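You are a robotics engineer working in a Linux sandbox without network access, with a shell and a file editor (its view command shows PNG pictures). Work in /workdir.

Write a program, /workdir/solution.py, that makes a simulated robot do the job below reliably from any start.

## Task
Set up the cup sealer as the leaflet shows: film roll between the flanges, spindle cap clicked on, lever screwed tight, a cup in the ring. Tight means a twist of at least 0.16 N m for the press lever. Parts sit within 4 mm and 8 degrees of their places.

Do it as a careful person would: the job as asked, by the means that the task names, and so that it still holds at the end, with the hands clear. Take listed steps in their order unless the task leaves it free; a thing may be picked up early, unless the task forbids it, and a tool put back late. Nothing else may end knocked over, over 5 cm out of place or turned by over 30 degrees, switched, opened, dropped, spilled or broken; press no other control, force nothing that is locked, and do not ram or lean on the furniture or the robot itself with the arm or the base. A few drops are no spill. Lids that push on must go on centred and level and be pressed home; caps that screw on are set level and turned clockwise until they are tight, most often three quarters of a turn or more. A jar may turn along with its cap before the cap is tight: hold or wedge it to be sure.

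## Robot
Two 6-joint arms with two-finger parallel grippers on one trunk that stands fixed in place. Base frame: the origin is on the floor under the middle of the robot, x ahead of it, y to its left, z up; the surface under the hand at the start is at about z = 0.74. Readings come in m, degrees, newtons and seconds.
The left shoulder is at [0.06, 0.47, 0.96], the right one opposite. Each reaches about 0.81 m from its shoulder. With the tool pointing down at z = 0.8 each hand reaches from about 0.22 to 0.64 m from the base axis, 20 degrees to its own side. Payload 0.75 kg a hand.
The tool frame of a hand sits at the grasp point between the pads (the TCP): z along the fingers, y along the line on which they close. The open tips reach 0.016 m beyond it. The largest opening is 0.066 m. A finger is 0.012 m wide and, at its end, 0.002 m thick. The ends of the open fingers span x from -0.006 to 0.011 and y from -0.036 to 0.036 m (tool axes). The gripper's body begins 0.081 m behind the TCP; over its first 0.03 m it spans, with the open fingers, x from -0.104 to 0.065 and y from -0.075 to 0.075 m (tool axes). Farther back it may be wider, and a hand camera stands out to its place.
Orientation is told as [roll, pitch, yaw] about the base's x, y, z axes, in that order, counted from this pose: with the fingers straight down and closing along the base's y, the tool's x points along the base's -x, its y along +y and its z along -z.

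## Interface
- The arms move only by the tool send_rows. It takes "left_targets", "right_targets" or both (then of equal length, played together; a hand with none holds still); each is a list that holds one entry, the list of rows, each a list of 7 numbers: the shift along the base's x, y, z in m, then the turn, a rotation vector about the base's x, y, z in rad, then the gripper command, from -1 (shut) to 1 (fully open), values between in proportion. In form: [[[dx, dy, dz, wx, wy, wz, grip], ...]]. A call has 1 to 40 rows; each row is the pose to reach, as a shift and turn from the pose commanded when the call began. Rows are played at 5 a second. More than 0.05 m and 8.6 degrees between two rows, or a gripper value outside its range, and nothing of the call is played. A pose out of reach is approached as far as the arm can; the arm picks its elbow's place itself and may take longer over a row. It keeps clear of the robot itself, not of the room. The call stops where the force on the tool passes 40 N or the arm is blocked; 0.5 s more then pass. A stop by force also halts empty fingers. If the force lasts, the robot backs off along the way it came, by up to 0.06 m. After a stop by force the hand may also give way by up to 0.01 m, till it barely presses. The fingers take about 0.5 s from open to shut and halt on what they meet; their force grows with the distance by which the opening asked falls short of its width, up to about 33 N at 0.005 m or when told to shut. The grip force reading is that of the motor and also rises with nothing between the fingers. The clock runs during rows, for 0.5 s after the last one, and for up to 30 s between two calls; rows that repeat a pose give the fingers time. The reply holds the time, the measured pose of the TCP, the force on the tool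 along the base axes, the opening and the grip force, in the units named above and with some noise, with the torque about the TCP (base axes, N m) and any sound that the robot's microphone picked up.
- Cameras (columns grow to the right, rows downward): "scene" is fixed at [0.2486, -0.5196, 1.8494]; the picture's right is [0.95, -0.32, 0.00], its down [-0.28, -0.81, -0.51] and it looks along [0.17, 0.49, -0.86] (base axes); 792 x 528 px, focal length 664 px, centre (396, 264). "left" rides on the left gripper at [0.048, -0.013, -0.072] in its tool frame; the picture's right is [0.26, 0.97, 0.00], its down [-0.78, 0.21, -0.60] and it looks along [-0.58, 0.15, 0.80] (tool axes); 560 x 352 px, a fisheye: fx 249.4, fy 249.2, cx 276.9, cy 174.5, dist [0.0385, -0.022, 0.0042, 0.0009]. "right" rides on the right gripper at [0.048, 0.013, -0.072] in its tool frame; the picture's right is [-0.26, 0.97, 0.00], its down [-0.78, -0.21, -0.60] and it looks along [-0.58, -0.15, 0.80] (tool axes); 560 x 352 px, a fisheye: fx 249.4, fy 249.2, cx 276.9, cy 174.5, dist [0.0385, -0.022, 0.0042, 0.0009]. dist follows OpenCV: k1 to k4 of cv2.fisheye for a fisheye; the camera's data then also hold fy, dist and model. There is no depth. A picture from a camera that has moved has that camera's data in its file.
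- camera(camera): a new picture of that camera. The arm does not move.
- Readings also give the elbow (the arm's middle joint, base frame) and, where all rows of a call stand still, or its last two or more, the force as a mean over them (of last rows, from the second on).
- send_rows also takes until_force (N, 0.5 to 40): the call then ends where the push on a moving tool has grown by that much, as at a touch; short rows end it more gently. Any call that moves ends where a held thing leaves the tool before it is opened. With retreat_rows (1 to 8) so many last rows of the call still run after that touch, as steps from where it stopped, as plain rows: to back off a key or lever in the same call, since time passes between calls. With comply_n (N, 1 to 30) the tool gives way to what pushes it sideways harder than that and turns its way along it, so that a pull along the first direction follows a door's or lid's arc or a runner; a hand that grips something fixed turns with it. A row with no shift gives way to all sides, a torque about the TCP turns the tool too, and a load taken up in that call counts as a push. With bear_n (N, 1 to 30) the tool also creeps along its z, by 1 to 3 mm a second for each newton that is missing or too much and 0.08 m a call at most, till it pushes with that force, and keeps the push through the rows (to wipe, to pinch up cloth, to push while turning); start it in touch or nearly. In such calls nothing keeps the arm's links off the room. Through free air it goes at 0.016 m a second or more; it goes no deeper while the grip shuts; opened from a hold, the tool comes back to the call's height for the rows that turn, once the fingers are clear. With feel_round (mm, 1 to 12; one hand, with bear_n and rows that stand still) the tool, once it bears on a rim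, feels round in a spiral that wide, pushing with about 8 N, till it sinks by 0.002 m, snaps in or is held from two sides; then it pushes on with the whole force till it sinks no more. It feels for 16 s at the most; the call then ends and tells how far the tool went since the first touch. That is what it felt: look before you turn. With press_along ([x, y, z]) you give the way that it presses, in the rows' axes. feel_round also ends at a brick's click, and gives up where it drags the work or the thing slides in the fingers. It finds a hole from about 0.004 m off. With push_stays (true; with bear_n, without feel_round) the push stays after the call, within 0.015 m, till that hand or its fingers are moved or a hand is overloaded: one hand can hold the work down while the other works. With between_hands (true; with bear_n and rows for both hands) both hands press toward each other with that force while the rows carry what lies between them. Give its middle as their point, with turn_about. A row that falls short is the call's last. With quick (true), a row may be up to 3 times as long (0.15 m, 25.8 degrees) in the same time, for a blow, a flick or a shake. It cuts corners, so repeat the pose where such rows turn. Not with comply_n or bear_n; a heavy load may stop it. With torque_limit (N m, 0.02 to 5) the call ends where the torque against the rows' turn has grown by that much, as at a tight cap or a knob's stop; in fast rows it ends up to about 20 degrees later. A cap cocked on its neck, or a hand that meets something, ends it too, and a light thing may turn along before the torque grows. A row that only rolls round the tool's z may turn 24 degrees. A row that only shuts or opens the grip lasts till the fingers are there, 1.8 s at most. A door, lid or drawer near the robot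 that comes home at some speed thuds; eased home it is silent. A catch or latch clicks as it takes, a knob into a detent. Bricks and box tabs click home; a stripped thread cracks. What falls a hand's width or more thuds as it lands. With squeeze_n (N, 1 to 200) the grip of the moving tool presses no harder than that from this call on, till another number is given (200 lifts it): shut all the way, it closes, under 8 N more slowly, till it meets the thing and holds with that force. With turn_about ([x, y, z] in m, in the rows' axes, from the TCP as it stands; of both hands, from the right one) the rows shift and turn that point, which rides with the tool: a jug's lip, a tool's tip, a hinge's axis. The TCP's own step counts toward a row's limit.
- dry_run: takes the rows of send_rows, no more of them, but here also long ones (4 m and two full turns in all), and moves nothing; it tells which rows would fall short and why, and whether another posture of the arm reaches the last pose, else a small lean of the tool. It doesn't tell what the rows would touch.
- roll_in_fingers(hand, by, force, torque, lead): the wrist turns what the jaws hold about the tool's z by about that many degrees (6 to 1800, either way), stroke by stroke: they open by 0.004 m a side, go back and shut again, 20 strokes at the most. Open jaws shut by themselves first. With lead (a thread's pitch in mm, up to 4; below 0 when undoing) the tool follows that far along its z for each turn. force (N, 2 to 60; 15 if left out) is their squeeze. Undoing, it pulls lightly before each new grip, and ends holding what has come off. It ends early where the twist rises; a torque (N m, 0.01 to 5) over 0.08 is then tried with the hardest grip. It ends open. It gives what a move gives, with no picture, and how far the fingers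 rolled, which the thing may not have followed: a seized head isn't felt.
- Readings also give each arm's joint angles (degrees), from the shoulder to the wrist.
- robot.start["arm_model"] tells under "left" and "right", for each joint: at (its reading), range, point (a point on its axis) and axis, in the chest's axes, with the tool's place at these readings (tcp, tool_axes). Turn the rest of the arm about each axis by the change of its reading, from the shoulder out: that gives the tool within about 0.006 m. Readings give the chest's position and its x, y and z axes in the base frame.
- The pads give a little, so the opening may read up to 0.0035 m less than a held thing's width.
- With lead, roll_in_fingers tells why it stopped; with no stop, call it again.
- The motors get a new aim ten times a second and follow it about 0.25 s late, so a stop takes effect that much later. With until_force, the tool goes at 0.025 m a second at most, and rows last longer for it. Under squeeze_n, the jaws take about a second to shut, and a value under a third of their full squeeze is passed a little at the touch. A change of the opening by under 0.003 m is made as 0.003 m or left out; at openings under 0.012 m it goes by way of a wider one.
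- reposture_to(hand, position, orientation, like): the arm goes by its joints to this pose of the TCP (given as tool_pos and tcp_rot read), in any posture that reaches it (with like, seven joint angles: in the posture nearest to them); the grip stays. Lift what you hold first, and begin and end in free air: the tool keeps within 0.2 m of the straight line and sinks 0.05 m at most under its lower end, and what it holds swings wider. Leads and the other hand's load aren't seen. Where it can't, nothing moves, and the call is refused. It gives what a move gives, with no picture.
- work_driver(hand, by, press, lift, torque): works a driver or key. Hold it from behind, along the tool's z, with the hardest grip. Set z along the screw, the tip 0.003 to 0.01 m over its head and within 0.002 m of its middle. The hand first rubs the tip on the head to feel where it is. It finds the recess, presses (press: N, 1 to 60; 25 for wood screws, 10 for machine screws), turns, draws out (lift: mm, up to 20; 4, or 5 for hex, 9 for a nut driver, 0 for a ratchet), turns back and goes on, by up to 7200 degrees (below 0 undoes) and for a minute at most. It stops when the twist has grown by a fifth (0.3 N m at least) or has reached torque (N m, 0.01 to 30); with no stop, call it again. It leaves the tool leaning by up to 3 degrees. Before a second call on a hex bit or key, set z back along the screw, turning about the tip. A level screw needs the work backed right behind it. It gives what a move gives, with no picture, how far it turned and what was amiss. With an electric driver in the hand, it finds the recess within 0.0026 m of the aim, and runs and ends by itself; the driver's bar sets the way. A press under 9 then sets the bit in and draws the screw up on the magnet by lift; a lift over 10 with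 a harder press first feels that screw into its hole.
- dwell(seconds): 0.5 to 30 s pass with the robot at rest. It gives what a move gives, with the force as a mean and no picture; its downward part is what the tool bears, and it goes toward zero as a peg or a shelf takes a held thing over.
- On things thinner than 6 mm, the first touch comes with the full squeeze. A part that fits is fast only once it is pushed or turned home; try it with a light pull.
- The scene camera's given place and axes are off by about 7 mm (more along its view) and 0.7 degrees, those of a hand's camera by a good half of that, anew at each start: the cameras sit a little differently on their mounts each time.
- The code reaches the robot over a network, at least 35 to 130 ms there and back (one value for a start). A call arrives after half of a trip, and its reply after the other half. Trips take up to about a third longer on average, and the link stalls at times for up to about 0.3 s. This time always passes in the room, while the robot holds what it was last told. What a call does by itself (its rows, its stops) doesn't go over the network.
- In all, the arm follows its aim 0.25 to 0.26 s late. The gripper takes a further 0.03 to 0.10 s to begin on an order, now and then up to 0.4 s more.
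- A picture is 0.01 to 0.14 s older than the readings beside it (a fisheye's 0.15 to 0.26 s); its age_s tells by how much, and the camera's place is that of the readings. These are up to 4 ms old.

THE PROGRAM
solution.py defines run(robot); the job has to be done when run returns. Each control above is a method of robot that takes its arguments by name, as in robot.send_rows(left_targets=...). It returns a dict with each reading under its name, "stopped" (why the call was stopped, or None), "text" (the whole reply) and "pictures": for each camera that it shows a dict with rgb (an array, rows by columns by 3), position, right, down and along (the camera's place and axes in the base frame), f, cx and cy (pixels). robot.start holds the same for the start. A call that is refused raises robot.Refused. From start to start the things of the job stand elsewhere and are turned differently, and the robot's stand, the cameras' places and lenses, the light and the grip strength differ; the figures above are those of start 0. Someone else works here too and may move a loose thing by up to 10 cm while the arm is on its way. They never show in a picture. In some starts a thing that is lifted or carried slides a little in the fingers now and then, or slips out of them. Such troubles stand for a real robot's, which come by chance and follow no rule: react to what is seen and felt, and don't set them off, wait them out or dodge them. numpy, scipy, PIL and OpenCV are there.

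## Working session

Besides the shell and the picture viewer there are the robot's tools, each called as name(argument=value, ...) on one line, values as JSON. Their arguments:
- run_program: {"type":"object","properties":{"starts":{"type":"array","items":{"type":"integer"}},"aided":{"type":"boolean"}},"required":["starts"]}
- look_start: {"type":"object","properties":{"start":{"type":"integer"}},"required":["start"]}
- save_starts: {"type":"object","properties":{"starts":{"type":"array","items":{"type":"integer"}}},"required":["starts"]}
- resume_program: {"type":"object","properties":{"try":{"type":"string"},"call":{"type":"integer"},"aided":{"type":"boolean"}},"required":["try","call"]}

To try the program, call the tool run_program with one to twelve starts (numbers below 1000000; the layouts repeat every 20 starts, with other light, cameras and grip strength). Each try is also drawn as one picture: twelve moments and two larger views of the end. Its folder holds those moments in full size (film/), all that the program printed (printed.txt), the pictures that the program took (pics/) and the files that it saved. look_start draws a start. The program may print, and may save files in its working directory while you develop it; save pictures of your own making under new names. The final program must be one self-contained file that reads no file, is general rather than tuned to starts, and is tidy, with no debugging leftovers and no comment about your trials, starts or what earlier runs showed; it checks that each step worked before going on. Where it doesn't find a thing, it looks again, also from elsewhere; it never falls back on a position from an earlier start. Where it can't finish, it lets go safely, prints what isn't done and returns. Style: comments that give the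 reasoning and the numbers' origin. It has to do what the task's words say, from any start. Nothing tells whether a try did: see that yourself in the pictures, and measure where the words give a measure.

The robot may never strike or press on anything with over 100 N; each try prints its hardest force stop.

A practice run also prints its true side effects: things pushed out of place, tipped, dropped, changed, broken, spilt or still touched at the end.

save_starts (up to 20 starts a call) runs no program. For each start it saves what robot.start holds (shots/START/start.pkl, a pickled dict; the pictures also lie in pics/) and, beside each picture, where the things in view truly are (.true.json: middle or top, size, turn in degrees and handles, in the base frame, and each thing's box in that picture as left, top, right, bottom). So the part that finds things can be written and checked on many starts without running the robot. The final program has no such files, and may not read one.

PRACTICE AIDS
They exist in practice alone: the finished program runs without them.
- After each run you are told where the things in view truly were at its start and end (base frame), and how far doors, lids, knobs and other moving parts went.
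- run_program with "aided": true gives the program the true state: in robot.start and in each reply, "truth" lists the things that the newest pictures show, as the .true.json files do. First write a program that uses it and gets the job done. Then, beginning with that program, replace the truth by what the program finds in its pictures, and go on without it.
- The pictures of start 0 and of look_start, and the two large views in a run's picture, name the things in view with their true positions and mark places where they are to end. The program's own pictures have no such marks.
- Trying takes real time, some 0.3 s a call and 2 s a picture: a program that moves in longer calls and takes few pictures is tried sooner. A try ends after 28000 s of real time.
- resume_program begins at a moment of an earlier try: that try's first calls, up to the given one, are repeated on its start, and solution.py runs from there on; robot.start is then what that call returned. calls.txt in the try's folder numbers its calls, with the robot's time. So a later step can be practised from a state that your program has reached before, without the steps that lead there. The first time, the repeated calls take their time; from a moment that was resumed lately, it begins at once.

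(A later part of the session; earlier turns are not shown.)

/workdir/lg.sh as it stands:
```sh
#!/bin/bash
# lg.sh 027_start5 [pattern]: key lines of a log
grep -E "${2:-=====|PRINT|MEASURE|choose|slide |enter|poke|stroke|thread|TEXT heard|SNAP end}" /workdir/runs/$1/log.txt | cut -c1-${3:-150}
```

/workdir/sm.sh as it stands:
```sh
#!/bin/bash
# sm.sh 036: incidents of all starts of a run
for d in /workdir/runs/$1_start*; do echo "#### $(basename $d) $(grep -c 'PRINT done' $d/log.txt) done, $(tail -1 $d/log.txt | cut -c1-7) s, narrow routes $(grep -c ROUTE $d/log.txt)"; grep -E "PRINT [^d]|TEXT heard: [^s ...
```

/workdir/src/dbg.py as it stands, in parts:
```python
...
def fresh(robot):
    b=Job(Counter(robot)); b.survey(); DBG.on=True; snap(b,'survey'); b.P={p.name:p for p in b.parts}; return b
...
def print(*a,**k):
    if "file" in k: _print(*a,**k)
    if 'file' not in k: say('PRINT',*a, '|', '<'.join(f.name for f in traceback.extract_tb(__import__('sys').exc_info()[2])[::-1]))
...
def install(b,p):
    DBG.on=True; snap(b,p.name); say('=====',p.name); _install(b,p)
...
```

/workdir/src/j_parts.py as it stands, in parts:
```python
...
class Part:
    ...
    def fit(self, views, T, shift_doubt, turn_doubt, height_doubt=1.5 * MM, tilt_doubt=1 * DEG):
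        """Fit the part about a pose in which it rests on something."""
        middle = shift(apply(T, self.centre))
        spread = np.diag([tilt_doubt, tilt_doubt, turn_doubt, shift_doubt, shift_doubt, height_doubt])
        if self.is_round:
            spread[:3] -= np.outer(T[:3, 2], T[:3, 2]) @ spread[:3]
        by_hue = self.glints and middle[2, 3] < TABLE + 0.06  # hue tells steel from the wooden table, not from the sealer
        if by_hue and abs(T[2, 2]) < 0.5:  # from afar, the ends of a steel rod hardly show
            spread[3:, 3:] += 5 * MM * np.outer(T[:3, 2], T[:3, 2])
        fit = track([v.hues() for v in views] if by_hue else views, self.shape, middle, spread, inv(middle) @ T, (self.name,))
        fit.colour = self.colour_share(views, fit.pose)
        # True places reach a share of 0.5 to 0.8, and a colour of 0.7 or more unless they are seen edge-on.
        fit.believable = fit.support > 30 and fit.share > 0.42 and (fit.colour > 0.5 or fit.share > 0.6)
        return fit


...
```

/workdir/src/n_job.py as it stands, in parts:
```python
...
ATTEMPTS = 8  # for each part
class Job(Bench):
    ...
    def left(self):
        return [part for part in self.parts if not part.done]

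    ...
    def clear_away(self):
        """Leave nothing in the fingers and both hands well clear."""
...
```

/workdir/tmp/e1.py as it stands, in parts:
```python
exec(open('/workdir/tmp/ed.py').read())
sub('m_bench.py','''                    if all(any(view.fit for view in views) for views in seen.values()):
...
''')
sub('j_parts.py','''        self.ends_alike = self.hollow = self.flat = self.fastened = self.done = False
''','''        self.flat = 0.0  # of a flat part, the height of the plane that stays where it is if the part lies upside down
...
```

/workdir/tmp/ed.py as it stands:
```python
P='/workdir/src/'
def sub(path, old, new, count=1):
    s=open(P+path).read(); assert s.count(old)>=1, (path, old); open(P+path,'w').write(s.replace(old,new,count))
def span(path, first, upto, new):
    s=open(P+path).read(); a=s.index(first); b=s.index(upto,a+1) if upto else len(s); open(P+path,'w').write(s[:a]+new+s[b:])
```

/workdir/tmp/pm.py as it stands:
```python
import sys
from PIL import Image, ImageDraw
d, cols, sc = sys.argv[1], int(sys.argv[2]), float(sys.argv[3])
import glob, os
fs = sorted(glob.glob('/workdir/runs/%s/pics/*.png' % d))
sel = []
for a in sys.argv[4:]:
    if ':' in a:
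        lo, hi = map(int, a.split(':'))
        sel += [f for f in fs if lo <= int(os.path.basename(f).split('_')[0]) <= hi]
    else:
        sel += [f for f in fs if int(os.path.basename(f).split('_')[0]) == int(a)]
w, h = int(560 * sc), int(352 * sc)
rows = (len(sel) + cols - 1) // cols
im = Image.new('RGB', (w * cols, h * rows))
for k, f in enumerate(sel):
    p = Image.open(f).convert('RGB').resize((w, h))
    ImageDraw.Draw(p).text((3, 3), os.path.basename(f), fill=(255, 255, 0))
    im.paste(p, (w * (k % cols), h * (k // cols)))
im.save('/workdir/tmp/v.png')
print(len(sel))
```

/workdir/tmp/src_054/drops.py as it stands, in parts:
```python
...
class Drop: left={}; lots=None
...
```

```bash
cd /workdir && ./sm.sh 056 200 8; for s in 209 315; do ./lg.sh 056_start$s "MEASURE cap|snap|MEASURE film" 140; done; ls runs/056_start315/pics | grep png | tail -12 | tr '\n' ' '
```

```text
#### 056_start200 10 done, 1688.2  s, narrow routes 2
#### 056_start201 10 done, 1617.4  s, narrow routes 2
#### 056_start209 10 done, 1829.7  s, narrow routes 0
#### 056_start310 10 done, 1639.6  s, narrow routes 0
 156.0 PRINT inner flange: the right arm was stopped: stopped in row 8 (right hand): the held thing left the tool;  | send<follow<trace<line<g<pick<bring<install
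#### 056_start311 10 done, 2107.1  s, narrow routes 1
 255.8 PRINT inner flange: the left arm was stopped: stopped in row 7 (left hand): the force on the tool passed its limit at 40 N ;  | send<follow<trace<line<g<slide<g<slide_on<finish<install
1186.0 PRINT pan: held like this, the pan can't be put in | put<bring<install
1440.4 PRINT cup: the cup is not where it was | close_fit<pick<bring<install
#### 056_start312 10 done, 1779.9  s, narrow routes 0
 258.2 PRINT inner flange: the left arm was stopped: stopped in row 21 (left hand): the force on the tool passed its limit at 40 N ;  | send<follow<trace<wiggle<g<slide<g<slide_on<finish<install
 919.4 PRINT pan: the pan is not where it was | close_fit<pick<bring<install
#### 056_start313 10 done, 1661.7  s, narrow routes 0
 266.0 PRINT inner flange: the left arm was stopped: stopped in row 7 (left hand): the force on the tool passed its limit at 42 N ;  | send<follow<trace<line<g<slide<g<slide_on<finish<install
#### 056_start314 10 done, 1658.7  s, narrow routes 0
#### 056_start315 10 done, 1712.2  s, narrow routes 1
#### 056_start316 10 done, 1758.4  s, narrow routes 0
 435.2 MEASURE film roll short 63.3 aside 0.8 tilt 0.2
 474.2 MEASURE film roll short 0.0 aside 0.7 tilt 0.5
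 672.8   TEXT heard: snap
 686.0 MEASURE cap short -0.1 aside 1.8 tilt 1.8
 355.8 MEASURE film roll short 53.9 aside 1.4 tilt 0.3
 394.4 MEASURE film roll short -0.7 aside 0.5 tilt 0.2
 600.7 MEASURE cap short 3.4 aside 1.4 tilt 5.0
 622.7   TEXT heard: snap
 636.6 MEASURE cap short 1.6 aside 1.0 tilt 3.4
470_left.png 472_left.png 476_left.png 479_left.png 481_right.png 484_right.png 493_left.png 495_left.png 497_left.png 499_left.png 660_left.png 662_left.png 
```

```bash
cd /workdir && python3 tmp/pm.py 056_start315 3 0.8 481 484 493 495 660 662 && cp tmp/v.png tmp/v1.png; grep -B14 -A8 "PRINT inner flange" runs/056_start313/log.txt | cut -c1-190; grep -E "stopped|Stop" runs/056_start209/calls.txt | head
```

```text
6
 225.5   fit f006 fit<measure share 0.79 agree 0.79 (0.81/115 0.77/138) z [-0.2 -0.  -1.2  0.3 -0.2 -0.5] sealer 0.72/312 0.66/354
 225.5 MEASURE inner flange short 160.4 aside 0.5 tilt 2.5
 225.5 slide inner flange 0.35 to 0 left 0 p [-39.1  -3.9   2. ] z [ 0.9 -0.3  0. ]
 235.8   travel r [  0. -24.  96.   0. 108.   0.] err [-0.2 -0.4  0.7  0.1 -0.3  0.1]
 246.4   travel l [ 62.  44.  59. -97.  65. 104.] err [ 0.2 -0.1 -0.4  0.5  0.2 -0.4]
 246.4   fit f007 fit<close_fit share 0.79 agree 0.79 (0.81/115 0.77/138 0.79/112) z [-0.  -0.  -0.1 -0.  -0.1  0. ] sealer 0.72/312 0.66/354 0.58/139
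 249.0   line l err [ 0.7  0.4 -1. ] F [-0.9  2.1  0.7] q [ 59.  48.  51. -95.  61. 101.]
 249.0   settle [ 0.7  0.4 -1. ]
 249.0   fit f008 fit<close_fit share 0.79 agree 0.79 (0.81/115 0.77/138 0.78/112 0.79/134) z [-0. -0. -0. -0. -0.  0.] sealer 0.72/312 0.66/354 0.58/139 0.70/148
 252.1   line l err [ 0.6  0.  -0. ] F [ 0.3 -0.6  0.2] q [ 57.  52.  44. -94.  58.  97.]
 252.1   settle [ 0.6  0.  -0. ]
 256.2   TEXT stopped in row 9 (left hand): the force on the tool passed its limit at 56 N (the readings are from after the stop); the commanded pose is now the measured one
 264.0   wiggle 0.002 3.0 [-1.7 -3.8  0.2] F [  4.9 -11.6   0.6]
 266.0   TEXT stopped in row 7 (left hand): the force on the tool passed its limit at 42 N (the readings are from after the stop); the commanded pose is now the measured one
 266.0 PRINT inner flange: the left arm was stopped: stopped in row 7 (left hand): the force on the tool passed its limit at 42 N (the readings are from after the stop); the commanded pose i
 267.2   grip 3.2 force 31.3
 268.6   grip 16.2 force 0.1
 271.4   line l err [  1.4  -2.9 -12.8] F [ 1.9 -2.9 -1.5] q [  61.   38.   71. -101.   62.  113.]
 282.3   travel l [ -0. -24.  96.  -0. 108.  -0.] err [-0.1 -1.1  0.6 -0.6 -0.4  1.1]
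 289.9   travel r [  37.   31.   55.   13.   35. -148.] err [-0.   0.1 -0.7 -0.2  0.8  0.4]
 299.9   travel r [44. 29. 57.  3. 40. 44.] err [-0.  -0.4  1.2  0.  -0.7 -0.1]
 299.9   fit f009 fit<<lambda> share 0.25 agree 0.22 (0.13/45 0.30/104) z [-0.3  0.   0.  -0.2 -1.  -3.6] sealer 0.66/394 0.74/221
 299.9   fit f010 fit<<lambda> share 0.26 agree 0.23 (0.16/45 0.31/102) z [-0.5  0.   0.2  0.  -0.2 -1.6] sealer 0.66/394 0.74/221
```

View /workdir/tmp/v1.png

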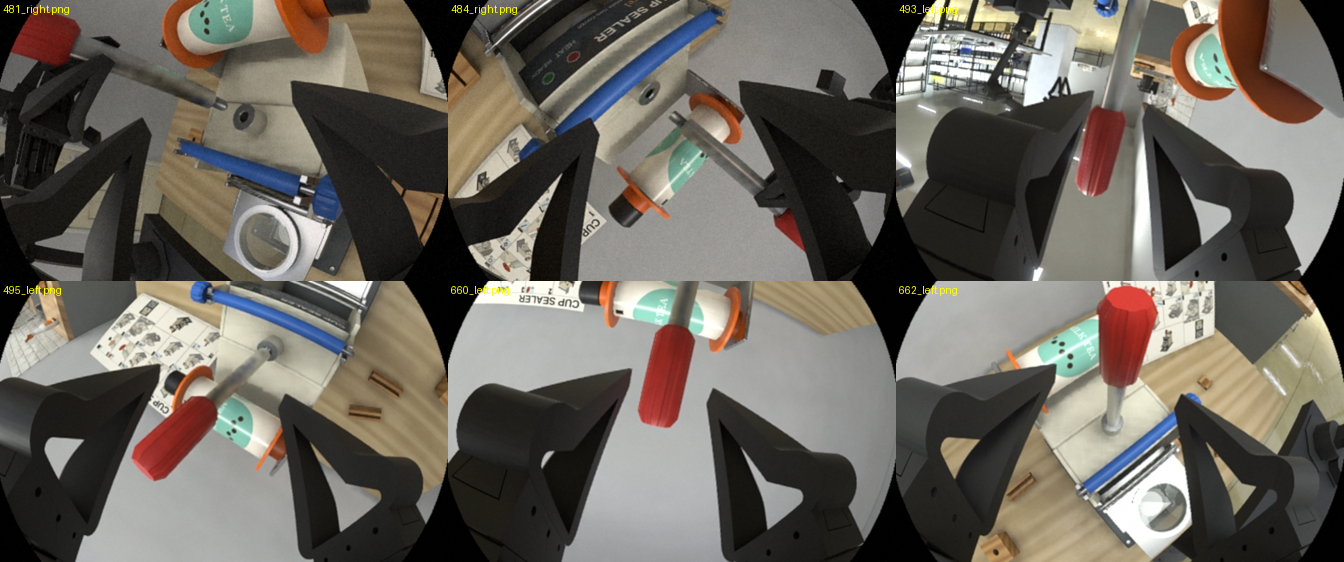

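```bash
cd /workdir && cat > src/drops2.py <<'E'

VICTIMS=('inner flange','outer flange','roller'); ATTEMPTS=5
_mp=make_parts
def run(robot):
    b=fresh(robot); lots=np.random.default_rng(int(abs(robot.start['left_tool_pos'][0]*1e4)+abs(robot.start['right_tool_pos'][1]*1e8)))
    for p in b.parts[:5]:
        if p.name=='cap': p.done=p.fastened=True; continue
        if p.name in VICTIMS: Drop.left[p.name]=int(lots.integers(*RANGE))
        try:
            while not p.done: b.install(b.left()[0])
        except Trouble as t:
            print('FAILED',t); b.clear_away()
            for q in b.parts[:b.parts.index(p)+1]: q.done=q.fastened=True
    b.clear_away()
E
./build.sh src/dbg.py src/drops.py src/drops2.py
```

```text
(no output)
```

run_program(starts=[96,89,93,91,90,94], aided=true)

```text
start 96: the program ran to its end; ended at 1023 s after 323 calls; force stops 0; side effects: none; picture: runs/057_start96/film.png
truly, at the start (base frame, m): orange flange middle [0.495, -0.098, 0.788], turned 50.0 degrees; orange flange middle [0.442, -0.161, 0.788], turned 50.0 degrees; film roll middle [0.31, -0.153, 0.776], turned -165.0 degrees; steel roller middle [0.688, 0.307, 0.766], turned 135.0 degrees; blue winder middle [0.577, 0.318, 0.766], turned 96.0 degrees; drip pan middle [0.353, 0.561, 0.756], turned -164.0 degrees; cup ring middle [0.338, 0.29, 0.75], turned -70.0 degrees; plastic cup middle [0.477, 0.339, 0.792], turned 176.0 degrees; spindle cap middle [0.349, -0.334, 0.768], turned -106.0 degrees; press lever middle [0.579, 0.546, 0.753], turned 176.0 degrees; roll rest middle [0.31, -0.153, 0.746], turned -75.0 degrees; flange rest middle [0.469, -0.129, 0.753], turned -130.0 degrees
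truly, at the end (base frame, m): orange flange middle [0.615, 0.169, 1.054], turned -180.0 degrees; orange flange middle [0.615, 0.017, 1.054], turned 1.0 degrees; film roll middle [0.615, 0.094, 1.054], turned 0.0 degrees; steel roller middle [0.915, 0.306, 0.748], turned -179.0 degrees; blue winder middle [0.577, 0.318, 0.766], turned 96.0 degrees; drip pan middle [0.353, 0.561, 0.756], turned -164.0 degrees; cup ring middle [0.338, 0.29, 0.75], turned -70.0 degrees; plastic cup middle [0.477, 0.339, 0.792], turned 176.0 degrees; spindle cap middle [0.349, -0.334, 0.768], turned -106.0 degrees; press lever middle [0.579, 0.546, 0.753], turned 176.0 degrees; cap rest middle [0.349, -0.333, 0.746], turned -106.0 degrees; lever block middle [0.49, 0.48, 0.765], turned -90.0 degrees

start 89: the program ran to its end; ended at 1328 s after 453 calls; force stops 2, the hardest at 47 N; side effects: none; picture: runs/057_start89/film.png
truly, at the start (base frame, m): orange flange middle [0.548, -0.15, 0.788], turned 100.0 degrees; orange flange middle [0.563, -0.231, 0.788], turned 100.0 degrees; film roll middle [0.382, -0.119, 0.776], turned -150.0 degrees; steel roller middle [0.733, 0.282, 0.766], turned 60.0 degrees; blue winder middle [0.612, 0.36, 0.766], turned 88.0 degrees; drip pan middle [0.356, 0.446, 0.756], turned 177.0 degrees; cup ring middle [0.355, 0.276, 0.75], turned -90.0 degrees; plastic cup middle [0.492, 0.347, 0.792], turned -116.0 degrees; spindle cap middle [0.496, -0.319, 0.768], turned -116.0 degrees; press lever middle [0.495, 0.51, 0.844], turned -101.0 degrees; roll rest middle [0.382, -0.119, 0.746], turned -61.0 degrees
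truly, at the end (base frame, m): orange flange middle [0.615, 0.169, 1.054], turned 180.0 degrees; orange flange middle [0.615, 0.017, 1.054], turned 0.0 degrees; film roll middle [0.615, 0.094, 1.054], turned 0.0 degrees; steel roller middle [0.965, 0.285, 0.748], turned 1.0 degrees; blue winder middle [0.612, 0.36, 0.766], turned 178.0 degrees; drip pan middle [0.356, 0.446, 0.756], turned 177.0 degrees; cup ring middle [0.355, 0.276, 0.75], turned -90.0 degrees; plastic cup middle [0.492, 0.347, 0.792], turned -116.0 degrees; spindle cap middle [0.496, -0.319, 0.768], turned -116.0 degrees; press lever middle [0.495, 0.51, 0.844], turned -101.0 degrees; lever block middle [0.494, 0.51, 0.765], turned -101.0 degrees

start 93: the program ran to its end; ended at 853 s after 295 calls; force stops 1, the hardest at 45 N; side effects: none; picture: runs/057_start93/film.png
truly, at the start (base frame, m): orange flange middle [0.507, -0.138, 0.788], turned 85.0 degrees; orange flange middle [0.5, -0.22, 0.788], turned 85.0 degrees; film roll middle [0.368, -0.099, 0.776], turned 170.0 degrees; steel roller middle [0.68, 0.241, 0.766], turned 104.0 degrees; blue winder middle [0.603, 0.33, 0.766], turned 83.0 degrees; drip pan middle [0.357, 0.526, 0.756], turned 4.0 degrees; cup ring middle [0.333, 0.293, 0.75], turned -89.0 degrees; plastic cup middle [0.476, 0.304, 0.792], turned -82.0 degrees; spindle cap middle [0.566, -0.29, 0.768], turned -93.0 degrees; press lever middle [0.571, 0.596, 0.753], turned 145.0 degrees; roll rest middle [0.368, -0.099, 0.746], turned -101.0 degrees
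truly, at the end (base frame, m): orange flange middle [0.615, 0.169, 1.054], turned -180.0 degrees; orange flange middle [0.615, 0.019, 1.054], turned 0.0 degrees; film roll middle [0.615, 0.094, 1.054], turned 0.0 degrees; steel roller middle [0.444, 0.101, 0.905], turned 0.0 degrees; blue winder middle [0.603, 0.33, 0.766], turned 83.0 degrees; drip pan middle [0.357, 0.526, 0.756], turned 4.0 degrees; cup ring middle [0.333, 0.293, 0.75], turned -89.0 degrees; plastic cup middle [0.476, 0.304, 0.792], turned -82.0 degrees; spindle cap middle [0.566, -0.29, 0.768], turned -93.0 degrees; press lever middle [0.571, 0.596, 0.753], turned 145.0 degrees; lever block middle [0.49, 0.48, 0.765], turned -90.0 degrees

start 91: the program ran to its end; ended at 906 s after 317 calls; force stops 2, the hardest at 47 N; side effects: none; picture: runs/057_start91/film.png
truly, at the start (base frame, m): orange flange middle [0.537, -0.124, 0.788], turned 63.0 degrees; orange flange middle [0.499, -0.198, 0.788], turned 63.0 degrees; film roll middle [0.385, -0.076, 0.776], turned 178.0 degrees; steel roller middle [0.72, 0.288, 0.766], turned 74.0 degrees; blue winder middle [0.624, 0.372, 0.766], turned 87.0 degrees; drip pan middle [0.35, 0.524, 0.756], turned -155.0 degrees; cup ring middle [0.329, 0.302, 0.75], turned -101.0 degrees; plastic cup middle [0.495, 0.298, 0.792], turned -121.0 degrees; spindle cap middle [0.328, -0.202, 0.768], turned -61.0 degrees; press lever middle [0.398, 0.528, 0.765], turned 146.0 degrees; roll rest middle [0.385, -0.075, 0.746], turned -88.0 degrees; cap rest middle [0.328, -0.202, 0.746], turned -61.0 degrees
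truly, at the end (base frame, m): orange flange middle [0.615, 0.169, 1.054], turned 180.0 degrees; orange flange middle [0.615, 0.019, 1.054], turned -180.0 degrees; film roll middle [0.615, 0.094, 1.054], turned 0.0 degrees; steel roller middle [0.444, 0.101, 0.905], turned 0.0 degrees; blue winder middle [0.62, 0.371, 0.766], turned 175.0 degrees; drip pan middle [0.35, 0.524, 0.756], turned -155.0 degrees; cup ring middle [0.329, 0.302, 0.75], turned -101.0 degrees; plastic cup middle [0.495, 0.298, 0.792], turned -121.0 degrees; spindle cap middle [0.328, -0.202, 0.768], turned -61.0 degrees; press lever middle [0.398, 0.528, 0.765], turned 146.0 degrees; lever block middle [0.492, 0.48, 0.765], turned -91.0 degrees

start 90: the program ran to its end; ended at 818 s after 285 calls; force stops 0; side effects: none; picture: runs/057_start90/film.png
truly, at the start (base frame, m): orange flange middle [0.547, -0.148, 0.788], turned 118.0 degrees; orange flange middle [0.586, -0.221, 0.788], turned 118.0 degrees; film roll middle [0.403, -0.2, 0.776], turned -149.0 degrees; steel roller middle [0.671, 0.326, 0.766], turned 78.0 degrees; blue winder middle [0.592, 0.385, 0.766], turned 93.0 degrees; drip pan middle [0.318, 0.504, 0.756], turned -108.0 degrees; cup ring middle [0.335, 0.293, 0.75], turned -125.0 degrees; plastic cup middle [0.479, 0.324, 0.792], turned -93.0 degrees; spindle cap middle [0.355, -0.342, 0.768], turned -86.0 degrees; press lever middle [0.505, 0.546, 0.753], turned -175.0 degrees; roll rest middle [0.403, -0.2, 0.746], turned -60.0 degrees
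truly, at the end (base frame, m): orange flange middle [0.615, 0.169, 1.054], turned 180.0 degrees; orange flange middle [0.615, 0.018, 1.054], turned -180.0 degrees; film roll middle [0.615, 0.093, 1.054], turned 0.0 degrees; steel roller middle [0.445, 0.099, 0.905], turned -180.0 degrees; blue winder middle [0.592, 0.385, 0.766], turned 93.0 degrees; drip pan middle [0.318, 0.504, 0.756], turned -108.0 degrees; cup ring middle [0.335, 0.293, 0.75], turned -125.0 degrees; plastic cup middle [0.479, 0.324, 0.792], turned -93.0 degrees; spindle cap middle [0.355, -0.342, 0.768], turned -86.0 degrees; press lever middle [0.505, 0.546, 0.753], turned -175.0 degrees; cap rest middle [0.355, -0.341, 0.746], turned -86.0 degrees; lever block middle [0.49, 0.48, 0.765], turned -90.0 degrees

start 94: the program ran to its end; ended at 1210 s after 398 calls; force stops 3, the hardest at 46 N; side effects: none; picture: runs/057_start94/film.png
truly, at the start (base frame, m): orange flange middle [0.501, -0.072, 0.788], turned 88.0 degrees; orange flange middle [0.498, -0.154, 0.788], turned 88.0 degrees; film roll middle [0.38, -0.151, 0.776], turned -177.0 degrees; steel roller middle [0.72, 0.277, 0.766], turned 155.0 degrees; blue winder middle [0.578, 0.335, 0.766], turned 79.0 degrees; drip pan middle [0.423, 0.508, 0.756], turned -67.0 degrees; cup ring middle [0.326, 0.301, 0.75], turned 39.0 degrees; plastic cup middle [0.48, 0.32, 0.792], turned -90.0 degrees; spindle cap middle [0.355, -0.277, 0.768], turned -124.0 degrees; press lever middle [0.553, 0.51, 0.844], turned -88.0 degrees; roll rest middle [0.38, -0.151, 0.746], turned -88.0 degrees; flange rest middle [0.5, -0.113, 0.753], turned -92.0 degrees
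truly, at the end (base frame, m): orange flange middle [0.615, 0.169, 1.054], turned -180.0 degrees; orange flange middle [0.615, 0.018, 1.054], turned 0.0 degrees; film roll middle [0.615, 0.094, 1.054], turned 0.0 degrees; steel roller middle [0.445, 0.1, 0.905], turned 0.0 degrees; blue winder middle [0.574, 0.336, 0.766], turned 167.0 degrees; drip pan middle [0.423, 0.508, 0.756], turned -67.0 degrees; cup ring middle [0.326, 0.301, 0.75], turned 39.0 degrees; plastic cup middle [0.48, 0.32, 0.792], turned -90.0 degrees; spindle cap middle [0.355, -0.277, 0.768], turned -124.0 degrees; press lever middle [0.553, 0.51, 0.844], turned -88.0 degrees
```

```bash
cd /workdir && ./sm.sh 057 170 12; for s in 90 91; do ./lg.sh 057_start$s "=====|FIND|measure|choose|handover" 150 | sed -n '/===== outer/,/===== roller/p'; done
```

```text
#### 057_start89 3 done, 1327.6  s, narrow routes 0
 160.0 PRINT inner flange: injected drop | follow<trace<line<g<pick<bring<install
 295.9 PRINT inner flange: the left arm was stopped: stopped in row 12 (left hand): the force on the tool passed its limit at 40 N ;  | send<follow<follow<trace<wiggle<g<
 573.0 PRINT outer flange: injected drop | follow<trace<line<g<pick<bring<install
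 760.3 PRINT roller: injected drop | follow<trace<line<g<pick<bring<install
 892.6 PRINT roller: the roller can't be found | locate<install
1031.7 PRINT roller: the roller can't be found | locate<install
1180.1 PRINT roller: the roller can't be found | locate<install
1314.2 PRINT roller: the roller can't be found | locate<install
1314.2 PRINT FAILED giving up on the roller | install<install<run
#### 057_start90 4 done,  817.9  s, narrow routes 0
 157.1 PRINT inner flange: injected drop | follow<trace<line<g<pick<bring<install
 481.4 PRINT outer flange: injected drop | follow<trace<line<g<pick<bring<install
 660.4 PRINT roller: injected drop | follow<trace<line<g<pick<bring<install
 695.8 PRINT roller: the roller is not where it was | close_fit<pick<bring<install
#### 057_start91 4 done,  906.3  s, narrow routes 0
 163.4 PRINT inner flange: injected drop | follow<trace<line<g<pick<bring<install
 307.6 PRINT inner flange: the left arm was stopped: stopped in row 12 (left hand): the force on the tool passed its limit at 40 N ;  | send<follow<follow<trace<wiggle<g<
 595.0 PRINT outer flange: injected drop | follow<trace<line<g<pick<bring<install
 785.6 PRINT roller: injected drop | follow<trace<line<g<pick<bring<install
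#### 057_start93 4 done,  853.3  s, narrow routes 0
 156.4 PRINT inner flange: injected drop | follow<trace<line<g<pick<bring<install
 492.8 PRINT outer flange: injected drop | follow<trace<line<g<pick<bring<install
 742.9 PRINT roller: injected drop | follow<trace<line<g<pick<bring<install
#### 057_start94 4 done, 1210.2  s, narrow routes 0
 152.3 PRINT inner flange: injected drop | follow<trace<line<g<pick<bring<install
 324.0 PRINT inner flange: the left arm was stopped: stopped in row 7 (left hand): the force on the tool passed its limit at 41 N ;  | send<follow<follow<trace<line<g<sli
 599.0 PRINT outer flange: injected drop | follow<trace<line<g<pick<bring<install
 912.2 PRINT roller: injected drop | follow<trace<line<g<pick<bring<install
1014.8 PRINT roller: the roller is not where it was | close_fit<pick<bring<install
1047.3 PRINT roller: the roller is not where it was | close_fit<pick<bring<install
1084.0 PRINT roller: the roller is not where it was | close_fit<take<pick<bring<install
#### 057_start96 3 done, 1023.3  s, narrow routes 0
 154.8 PRINT inner flange: injected drop | follow<trace<line<g<pick<bring<install
 536.1 PRINT outer flange: injected drop | follow<trace<line<g<pick<bring<install
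 896.7 PRINT roller: injected drop | follow<trace<line<g<pick<bring<install
 910.4 PRINT roller: neither hand can get hold of the roller | pick<bring<install
 937.3 PRINT roller: neither hand can get hold of the roller | pick<bring<install
 964.3 PRINT roller: neither hand can get hold of the roller | pick<bring<install
 994.0 PRINT roller: neither hand can get hold of the roller | pick<bring<install
 994.0 PRINT FAILED giving up on the roller | install<install<run
 445.7 ===== outer flange
 445.7 choose outer flange 0.81 right 1 p [-5.8 -2.1 19.1] z [ 0.7  0.3 -0.6]
 461.0 choose outer flange 0.85 right 1 p [-5.8 -2.1 19.1] z [ 0.7  0.3 -0.6]
 495.7 FIND find_near outer flange True [ 652.7 -153.1  759.2] [25.9 13.4 95.7]
 503.0 choose outer flange 0.69 right 1 p [-7.3 -4.2 21.1] z [ 0.7  0.4 -0.6]
 507.9 choose outer flange 0.69 right 1 p [-7.3 -4.2 21.1] z [ 0.7  0.4 -0.6]
 574.2   fit f040 fit<measure share 0.79 agree 0.79 (0.78/177 0.81/185) z [ 0.3 -0.   0.   0.1 -0.2 -0.2] sealer 0.69/244 0.74/334
 613.1   fit f043 fit<measure share 0.76 agree 0.76 (0.74/170 0.78/124) z [ 0.4  0.  -0.   0.2  0.2 -1.1] sealer 0.59/59 0.79/251
 613.1 ===== roller
 553.2 ===== outer flange
 553.2 choose outer flange 1.05 right 1 p [-3.9  0.7 20.9] z [ 0.5 -0.1 -0.9]
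 570.4 choose outer flange 1.05 right 1 p [-3.9  0.7 20.9] z [ 0.5 -0.1 -0.9]
 610.5 FIND find_near outer flange True [ 512.7 -165.   759.3] [  9.3   3.1 -99.5]
 619.4 choose outer flange 1.05 right 1 p [-3.9  0.7 20.9] z [ 0.5 -0.1 -0.9]
 623.3 choose outer flange 1.05 right 1 p [-0.7 -3.9 20.9] z [ 0.1  0.5 -0.9]
 700.6   fit f092 fit<measure share 0.75 agree 0.75 (0.77/192 0.74/163) z [-0.2  0.   0.7  0.1 -0.7 -0.2] sealer 0.68/198 0.67/139
 735.3   fit f095 fit<measure share 0.74 agree 0.74 (0.77/178 0.70/172) z [-0.2  0.  -0.2 -0.3  0.3 -0.5] sealer 0.67/195 0.72/231
 735.3 ===== roller
```

```bash
cd /workdir && python3 - <<'E'
from PIL import Image
ims=[Image.open('runs/%s/f%03d.jpg'%a) for a in (('057_start90',40),('057_start91',92),('057_start91',95))]
I=Image.new('RGB',(max(i.width for i in ims),sum(i.height for i in ims))); y=0
for i in ims: I.paste(i,(0,y)); y+=i.height
I.resize((int(I.width*.65),int(I.height*.65))).save('tmp/v.png')
E
./lg.sh 057_start94 "=====|FIND|finder|choose|PRINT|DROP|close_fit|adopt" 170 | sed -n '/===== roller/,$p'; ./lg.sh 057_start90 "=====|FIND|finder|choose|PRINT|DROP|close_fit|adopt" 170 | sed -n '/===== roller/,$p'
```

```text
 867.2 ===== roller
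 867.2 choose roller 0.60 left 0 p [-5.9  3.4 59.8] z [ 0.8 -0.5 -0.3]
 883.9   fit f111 fit<close_fit share 0.56 agree 0.56 (0.56/99) z [ 0.4  0.2 -0.1 -1.1 -0.8 -0.7] sealer 0.65/51
 883.9 choose roller 0.42 left 0 p [-5.9  3.4 59.8] z [ 0.8 -0.5 -0.3]
 896.1   fit f112 fit<close_fit share 0.54 agree 0.54 (0.52/98 0.57/64) z [-0.6 -0.2 -0.2  0.   0.1 -0.7] sealer 0.65/51 -
 901.2   fit f113 fit<close_fit share 0.56 agree 0.56 (0.52/98 0.59/64 0.58/77) z [-0.  -0.  -0.   0.   0.  -0.3] sealer 0.65/51 - -
 909.5 DROP roller [729.4 269.2 821.2]
 912.2 PRINT roller: injected drop | follow<trace<line<g<pick<bring<install
 937.9 FIND find_near roller False
1000.6   finder f122 share 0.57 colour 0.99 score 1.11
1000.6 FIND find_anywhere roller True [654.6 241.  746.5] [ 67.4 -73.9   0.1]
1000.6 choose roller 0.44 left 0 p [-10.6   0.  -27.8] z [ 1.  -0.   0.3]
1014.8   fit f123 fit<close_fit share 0.41 agree 0.41 (0.41/97) z [ 0.   0.  -0.4  0.  -0.2 -0.1] sealer 0.72/181
1014.8 PRINT roller: the roller is not where it was | close_fit<pick<bring<install
1037.0   finder f129 share 0.54 colour 0.99 score 1.12
1037.0 FIND find_near roller True [654.3 240.4 748. ] [ 66.7 -74.5  -1.6]
1037.0 choose roller 0.48 left 0 p [ -6.8   0.  -26.8] z [ 1.  -0.   0.3]
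1047.3   fit f130 fit<close_fit share 0.41 agree 0.41 (0.41/122) z [ 0.1  0.1 -0.1 -0.2 -0.4 -0.7] sealer 0.73/82
1047.3 PRINT roller: the roller is not where it was | close_fit<pick<bring<install
1064.9   finder f136 share 0.51 colour 0.98 score 1.03
1064.9 FIND find_near roller True [653.8 240.2 747. ] [ 67.1 -74.1  -1.2]
1064.9 choose roller 0.40 left 0 p [-6.   1.1 -3.5] z [ 0.9 -0.2  0.5]
1077.3   fit f137 fit<close_fit share 0.42 agree 0.42 (0.42/81) z [ 0.   0.  -0.   0.4  0.1  0.2] sealer 0.77/90
1077.3 choose roller 0.43 left 0 p [-6.   1.1 -3.5] z [ 0.9 -0.2  0.5]
1084.0   fit f138 fit<close_fit share 0.38 agree 0.39 (0.42/79 0.36/126) z [-0.3 -0.3 -0.1  0.3  0.3 -1.2] sealer 0.77/90 0.68/107
1084.0 PRINT roller: the roller is not where it was | close_fit<take<pick<bring<install
1107.1   finder f144 share 0.62 colour 0.99 score 1.15
1107.1 FIND find_near roller True [655.1 241.3 747.7] [ 67.  -74.3  -0.4]
1107.1 choose roller 0.41 left 0 p [-10.6   0.  -27.8] z [ 1.  -0.   0.3]
1125.4   fit f145 fit<close_fit share 0.42 agree 0.42 (0.42/124) z [ 0.2  0.2 -0.  -0.2 -0.4 -0.6] sealer 0.76/145
1125.4 choose roller 0.34 left 0 p [-10.6   0.  -27.8] z [ 1.  -0.   0.3]
1134.0   fit f146 fit<close_fit share 0.44 agree 0.44 (0.42/123 0.46/107) z [-0.  -0.   0.  -0.   0.  -0.4] sealer 0.76/145 -
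1139.4   fit f147 fit<close_fit share 0.44 agree 0.44 (0.42/123 0.45/107 0.45/119) z [-0.1 -0.1 -0.   0.  -0.  -0.3] sealer 0.76/145 - -
1202.6 PRINT done: roller | 
 613.1 ===== roller
 613.1 choose roller 0.78 left 0 p [ -6.6  -2.4 -58. ] z [0.9 0.3 0. ]
 636.2   fit f044 fit<close_fit share 0.61 agree 0.61 (0.61/101) z [ 0.2  0.   0.1  0.  -0.2 -0.1] sealer -
 636.2 choose roller 0.78 left 0 p [ -6.6  -2.4 -58. ] z [0.9 0.3 0. ]
 648.2   fit f045 fit<close_fit share 0.61 agree 0.61 (0.61/101 0.61/109) z [-0.  -0.  -0.1 -0.  -0.1  0.5] sealer - -
 650.6   fit f046 fit<close_fit share 0.60 agree 0.60 (0.61/101 0.61/107 0.57/120) z [-0.2 -0.  -0.1  0.  -0.   0.2] sealer - - -
 657.6 DROP roller [671.4 324.1 815.8]
 660.4 PRINT roller: injected drop | follow<trace<line<g<pick<bring<install
 679.9   finder f052 share 0.69 colour 0.99 score 1.20
 679.9 FIND find_near roller True [664.2 325.6 763.6] [ -0.4 100.   -1.5]
 679.9 choose roller 0.78 left 0 p [ -6.1   3.5 -58. ] z [ 0.9 -0.5  0. ]
 695.8   fit f053 fit<close_fit share 0.52 agree 0.52 (0.52/36) z [ 0.3 -0.  -0.2 -0.4 -0.3 -0.4] sealer 0.76/83
 695.8 PRINT roller: the roller is not where it was | close_fit<pick<bring<install
 706.8   finder f059 share 0.67 colour 0.99 score 1.14
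 706.8 FIND find_near roller True [664.6 326.1 765.1] [ -0.1 100.   -1.6]
 706.8 choose roller 0.78 left 0 p [ -6.1   3.5 -58. ] z [ 0.9 -0.5  0. ]
 722.9   fit f060 fit<close_fit share 0.62 agree 0.62 (0.62/120) z [ 0.3  0.  -0.  -0.3 -0.2 -1.6] sealer 0.72/96
 722.9 choose roller 0.78 left 0 p [-6.6  2.4 58. ] z [ 0.9 -0.3  0. ]
 738.8   fit f061 fit<close_fit share 0.60 agree 0.60 (0.60/119 0.60/137) z [0.5 0.  0.  0.1 0.  1.3] sealer 0.72/96 -
 741.4   fit f062 fit<close_fit share 0.58 agree 0.59 (0.59/119 0.60/138 0.56/151) z [ 0.2 -0.   0.1  0.   0.   1. ] sealer 0.72/96 - -
 809.5 PRINT done: roller | 
```

View /workdir/tmp/v.png

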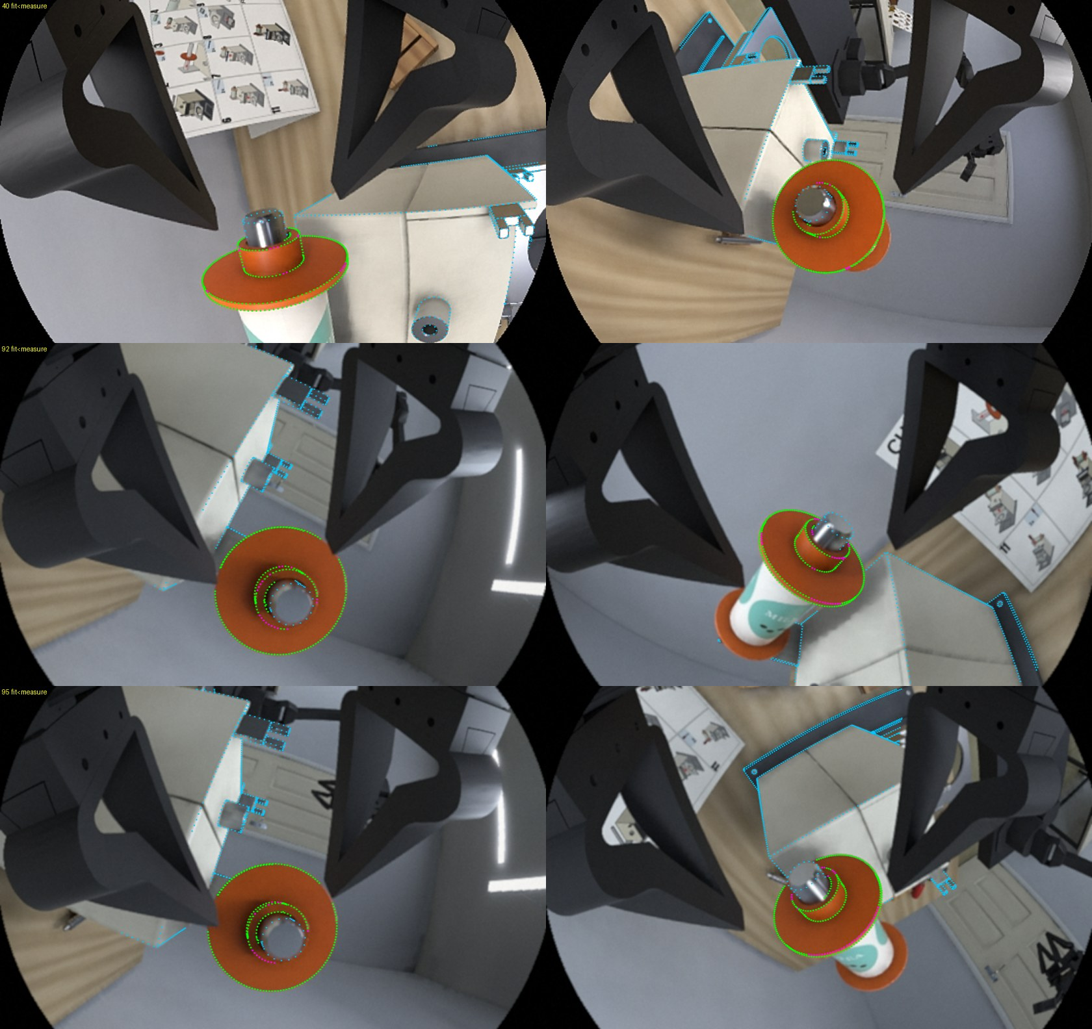

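```bash
cd /workdir && grep -h -A1 "finder f" runs/05[2-7]_start*/log.txt | grep -v '^--' | paste - - | awk '{ if ($6<0.52) print }' | cut -c1-190 | head -30; echo; for r in 043 045 052 056; do grep -h -E "=====|fit<close_fit" runs/${r}_start*/log.txt | awk '/=====/{p=$3} /close_fit/{ if (p=="roller"||p=="lever") print p, $6 }'; done | sort | uniq -c | awk '$3<0.5' | tr '\n' ';'
```

```text
      1 lever 0.01;      2 lever 0.41;      1 lever 0.44;      2 lever 0.45;      3 lever 0.46;      2 lever 0.47;      1 lever 0.48;      1 roller 0.35;      1 roller 0.37;      2 roller 0.42;      2 roller 0.45;      2 roller 0.47;      1 roller 0.48;      2 roller 0.49;
```

```bash
cd /workdir && grep -h -A1 "finder f" runs/05[2-7]_start*/log.txt | grep -v '^--' | paste - - | grep -E "share 0\.(4|5[0-4])" | cut -c1-190 | head -30; echo; for r in 043 045 052 056; do grep -H -A1 -E "fit<close_fit share 0\.(3|4[0-3])" runs/${r}_start*/log.txt | cut -c1-190; done
```

```text
1250.5   finder f150 share 0.43 colour 0.98 score 0.90	1250.5 FIND find_anywhere roller True [ 764.2 -552.7  748.8] [100.    0.2   0.5]
1283.2   finder f152 share 0.43 colour 0.89 score 0.91	1283.2 FIND find_near roller True [ 788.  -422.2  760.2] [-98.9 -14.9   1.2]
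1079.2   finder f120 share 0.48 colour 0.98 score 0.78	1079.2 FIND find_near cap True [ 195.3 -149.4  758.7] [  0.5 100.   -1.4]
1186.3   finder f133 share 0.47 colour 0.97 score 0.82	1186.3 FIND find_near roller True [951.4 420.2 766.3] [-42.6  90.4  -4.2]
 178.7 FIND find_near inner flange True [ 499.1 -136.3  787.5] [ 9.1 99.4 -5.3]	 816.8   finder f241 share 0.43 colour 0.88 score 0.98
 830.8 FIND find_near outer flange True [ 456.8 -117.2  760.8] [   0.5    1.  -100. ]	1009.0   finder f124 share 0.42 colour 0.60 score 0.70
1009.0 FIND find_near roller True [518.9 537.3 763.8] [-99.7  -5.6   5.5]	1038.3   finder f131 share 0.43 colour 0.59 score 0.81
1037.0   finder f129 share 0.54 colour 0.99 score 1.12	1037.0 FIND find_near roller True [654.3 240.4 748. ] [ 66.7 -74.5  -1.6]
1064.9   finder f136 share 0.51 colour 0.98 score 1.03	1064.9 FIND find_near roller True [653.8 240.2 747. ] [ 67.1 -74.1  -1.2]

runs/043_start68/log.txt: 742.9   fit f043 fit<close_fit share 0.42 agree 0.42 (0.42/70) z [-0.7  0.1 -0.2 -0.3  0.4 -0.9] sealer 0.70/111
runs/043_start68/log.txt- 742.9 PRINT roller: the roller is not where it was | close_fit<pick<bring<install
runs/045_start63/log.txt: 647.6   fit f038 fit<close_fit share 0.42 agree 0.42 (0.42/30) z [-0.1  0.   0.2 -0.2  0.1 -0.1] sealer 0.70/87
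runs/045_start63/log.txt- 647.6 PRINT roller: the roller is not where it was | close_fit<pick<bring<install
runs/052_start80/log.txt:1269.2   fit f151 fit<close_fit share 0.35 agree 0.35 (0.35/86) z [-0.   0.1  0.1  0.1  0.4 -0.1] sealer -
runs/052_start80/log.txt-1269.2 PRINT roller: the roller is not where it was | close_fit<pick<bring<install
--
runs/052_start80/log.txt:1289.6   fit f153 fit<close_fit share 0.37 agree 0.37 (0.37/92) z [-0.   0.1  0.3 -0.4 -0.4 -0.2] sealer -
runs/052_start80/log.txt-1289.6 PRINT roller: the roller is not where it was | close_fit<pick<bring<install
--
runs/052_start81/log.txt:1255.3   fit f071 fit<close_fit share 0.41 agree 0.41 (0.41/124) z [-0.2 -0.  -0.6  0.1  0.  -0.2] sealer -
runs/052_start81/log.txt-1255.3 PRINT lever: the lever is not where it was | close_fit<pick<bring<install
--
runs/052_start83/log.txt:1287.3   fit f120 fit<close_fit share 0.41 agree 0.41 (0.41/137) z [-0.3 -0.3 -0.6 -0.2 -0.1 -0.5] sealer -
runs/052_start83/log.txt-1287.3 PRINT lever: the lever is not where it was | close_fit<pick<bring<install
```

```bash
cd /workdir && cat > tmp/e2.py <<'E'
exec(open('/workdir/tmp/ed.py').read())
sub('j_parts.py','''        # True places reach a share of 0.5 to 0.8, and a colour of 0.7 or more unless they are seen edge-on.
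        fit.believable = fit.support > 30 and fit.share > 0.42 and (fit.colour > 0.5 or fit.share > 0.6)
''','''        # True places reach a share of 0.5 to 0.8, and a colour of 0.7 or more unless they are seen edge-on.
        # Steel that mirrors the table loses one side's hue edge.
        fit.believable = fit.support > 30 and fit.share > 0.42 - 0.04 * by_hue and (fit.colour > 0.5 or fit.share > 0.6)
''')
E
python3 tmp/e2.py; for d in runs/04[35]_start* runs/05[2367]_start*; do sed -n '/===== inner/,/===== film/p' $d/log.txt | awk -v d=$(basename $d) '/MEASURE/{m=m" M"$6} /slide inner/{m=m" ["$7" "$8" "$11 $12 $13 $14"]"} /passed its limit/&&/TEXT/{m=m" STOP(r"$6","$18")"} /wiggle/{m=m" w"} /slide to/{m=m" s"$6} END{print d, m}'; done | grep -E "left" | cut -c1-200
```

```text
043_start60  w s145.0 M146.1 [0 left [-21.233.72.]] s1.0 M1.3
043_start61  s120.4 M121.6 [0 left [-45.38.2.]] s0.3 M0.7
043_start64  s139.1 M139.2 [120 right [-41.418.32.]] s120.9 M121.0 [60 left [-9.5.217.8]z] w s60.3 M61.2 [0 left [-22.736.32.]] s0.3 M0.8
043_start65  s144.2 M145.2 [132 right [-43.215.72.]] s134.5 M135.3 [120 right [-45.23.2.]] s121.1 M121.6 [60 left [-7.41.316.7]z] s59.8 M59.7 [0 left [-27.528.12.]] s0.1 M0.7
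043_start68  s110.3 M111.7 [60 right [-38.924.22.]] s62.1 M62.7 [0 left [-41.418.32.]] w s0.7 M0.7
043_start70  w s157.8 M158.6 [0 left [-43.215.72.]] STOP(r8,47) w STOP(r6,41) M132.8 [0 left [44.89.52.]] s-0.2 M1.2
043_start71  w s164.8 M166.9 [132 left [-8.40.21.1]z] s133.6 M133.6 [0 left [-43.215.72.]] s0.4 M1.2
043_start73  w s150.9 M152.3 [0 left [-43.2-2.32.]] s-0.6 M0.6
043_start74  w s157.7 M158.5 [108 left [-10.21.817.8]z] s108.5 M108.8 [0 left [-35.218.62.]] s1.4 M1.0
043_start75  s158.1 M159.3 [0 left [-38.617.32.]] STOP(r8,52) w STOP(r6,40) M140.5 [0 left [43.215.72.]] s-0.0 M0.8
045_start61  s103.3 M105.1 [0 left [-38.98.42.]] s-0.0 M0.8
045_start62  s102.4 M102.6 [60 right [-41.99.2.]] s61.2 M61.9 [0 left [-44.89.52.]] s-0.7 M0.9
045_start63  w s158.4 M159.5 [0 left [-42.2-9.82.]] s-0.0 M0.9
045_start66  w s163.5 M165.2 [120 left [-10.21.817.8]z] w s119.7 M120.9 [0 left [-35.218.62.]] s0.5 M0.8
045_start67  s143.1 M144.2 [132 right [-43.215.72.]] s134.6 M136.5 [120 right [-45.23.2.]] s121.4 M121.9 [60 left [-7.41.316.7]z] s61.5 M62.0 [0 left [-22.831.2.]] s-0.1 M1.2
045_start74  w s158.8 M160.3 [0 left [-16.139.72.]] STOP(r9,48) STOP(r11,40) w M141.9 [0 left [40.421.62.]] s-0.1 M0.8
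045_start76  w s164.3 M166.6 [0 left [-44.3-3.52.]] STOP(r10,51) w STOP(r6,40) M139.9 [0 left [40.421.62.]] s1.0 M2.4
045_start77  s164.4 M166.6 [0 left [-43.-11.12.]] s0.5 M1.0
045_start78  s127.3 M127.0 [60 left [-5.84.816.7]z] w s60.8 M61.5 [0 left [-4.238.22.]] s0.2 M0.8
045_start79  w s151.5 M153.6 [0 left [-39.8-17.2.]] s-0.1 M0.8
052_start74  w s157.5 M158.7 [108 left [-7.41.316.7]z] s109.1 M109.9 [0 left [-35.218.62.]] s1.5 M0.8
052_start80  w s145.6 M147.2 [0 left [-35.218.62.]] s-0.6 M1.1
052_start81  s121.6 M122.4 [0 left [-43.215.72.]] s1.2 M0.9
052_start82  w s113.3 M115.2 [60 right [-39.716.12.]] s61.0 M61.7 [0 left [-42.517.12.]] s1.1 M1.9
052_start83  s157.9 M159.3 [0 left [-41.10.32.]] STOP(r9,50) w STOP(r7,40) M139.8 [0 left [43.215.72.]] s-0.5 M1.1
052_start84  s145.2 M145.1 [132 right [-45.38.2.]] s133.7 M133.1 [120 right [-43.-11.12.]] w s118.2 M118.4 [72 left [-10.30.17.8]z] s73.4 M72.4 [0 left [-35.218.62.]] s0.4 M1.3
052_start85  s144.0 M145.0 [132 right [-45.38.2.]] s134.1 M133.8 [120 right [-45.-4.92.]] s120.7 M121.1 [60 left [-7.50.16.7]z] s61.3 M61.5 [0 left [-32.22.92.]] s0.5 M0.8
052_start86  w s160.2 M161.8 [120 left [-7.41.316.7]z] w s120.3 M117.4 [0 left [-37.820.12.]] s0.6 M0.7
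052_start87  w s144.2 M145.1 [132 right [-43.215.72.]] s131.3 M132.2 [120 right [-44.3-3.52.]] s119.9 M120.3 [84 left [-10.21.817.8]z] w s84.5 M83.3 [0 left [-31.524.42.]] s0.5 M0.5
052_start88  w s108.2 M109.1 [60 right [-42.517.12.]] s62.0 M63.4 [0 left [-42.517.12.]] s0.3 M1.0
053_start89  STOP(r9,40) s165.5 M165.2 [120 left [9.-5.217.8]] s123.0 M122.4 [0 left [30.6-34.12.] s-0.1 M0.7
053_start90  w s156.7 M158.1 [0 left [-43.215.72.]] STOP(r9,47) w STOP(r7,40) M134.6 [0 left [44.89.52.]] s0.3 M1.0
053_start91  w s162.6 M163.2 [0 left [-19.6-38.62.]] s0.3 M1.5
053_start92  w w s162.7 M161.8 [0 left [9.838.12.] STOP(r9,46) w STOP(r6,40) M139.9 [0 left [43.215.72.]] s0.5 M0.8
053_start93  s162.7 M163.2 [0 left [-43.5.22.]] s0.2 M0.7
053_start94  w w s157.6 M158.2 [0 left [-35.23.72.]] STOP(r8,46) STOP(r12,40) w M140.9 [0 left [40.421.62.]] s0.5 M1.2
053_start95  s164.7 M164.3 [0 left [-23.736.32.]] s0.5 M1.3
053_start96  w s160.5 M162.7 [0 left [-39.23.2.]] STOP(r9,43) STOP(r10,40) w M140.4 [0 left [43.215.72.]] s1.1 M0.8
056_start200  w s143.9 M146.1 [0 left [-15.136.92.]] s0.3 M0.8
056_start201  s119.7 M120.4 [0 left [-43.215.72.]] s0.3 M0.8
056_start209  w STOP(r8,41) w w s150.7 M159.2 [96 left [-9.73.517.8]z] w s96.1 M93.8 [0 left [-16.31.72.]] s-0.4 M1.1
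056_start310  w s152.4 M154.5 [0 left [-42.2-9.82.]] s-1.9 M1.8
056_start311  w s153.9 M156.7 [0 left [-41.10.32.]] STOP(r9,47) w STOP(r7,40) M140.5 [0 left [40.421.62.]] s0.2 M1.2
056_start312  w s160.6 M161.6 [0 left [-39.23.2.]] STOP(r9,44) STOP(r21,40) w M141.2 [0 left [43.215.72.]] s0.4 M0.7
056_start313  w w s160.3 M160.4 [0 left [-39.1-3.92.]] STOP(r9,56) w STOP(r7,42) M140.2 [0 left [43.215.72.]] s0.1 M1.1
056_start314  w w s153.6 M152.9 [0 left [-43.5.22.]] s1.0 M0.8
056_start315  s158.8 M160.2 [0 left [-43.2-2.32.]] s0.3 M0.5
056_start316  w s164.8 M166.9 [96 left [-10.30.17.8]z] s98.3 M97.3 [0 left [-42.37.52.]] s1.6 M0.8
057_start89  w s153.0 M154.4 [0 left [-43.215.72.]] STOP(r9,47) STOP(r12,40) w M133.5 [0 left [44.89.52.]] s-0.1 M0.9
057_start90  w s144.6 M146.6 [0 left [-45.-4.92.]] s0.5 M0.9
057_start91  w s159.5 M160.7 [0 left [-41.10.32.]] STOP(r9,47) STOP(r12,40) w M141.2 [0 left [43.215.72.]] s0.8 M1.3
057_start93  s138.6 M139.9 [0 left [-45.38.2.]] s0.5 M0.7
057_start94  STOP(r9,40) w s155.6 M157.9 [0 left [-35.23.72.]] STOP(r8,46) w STOP(r7,41) M140.3 [0 left [43.215.72.]] s0.5 M1.0
057_start96  w w w s153.0 M152.7 [0 left [-39.8-17.2.]] w s0.3 M2.0
```

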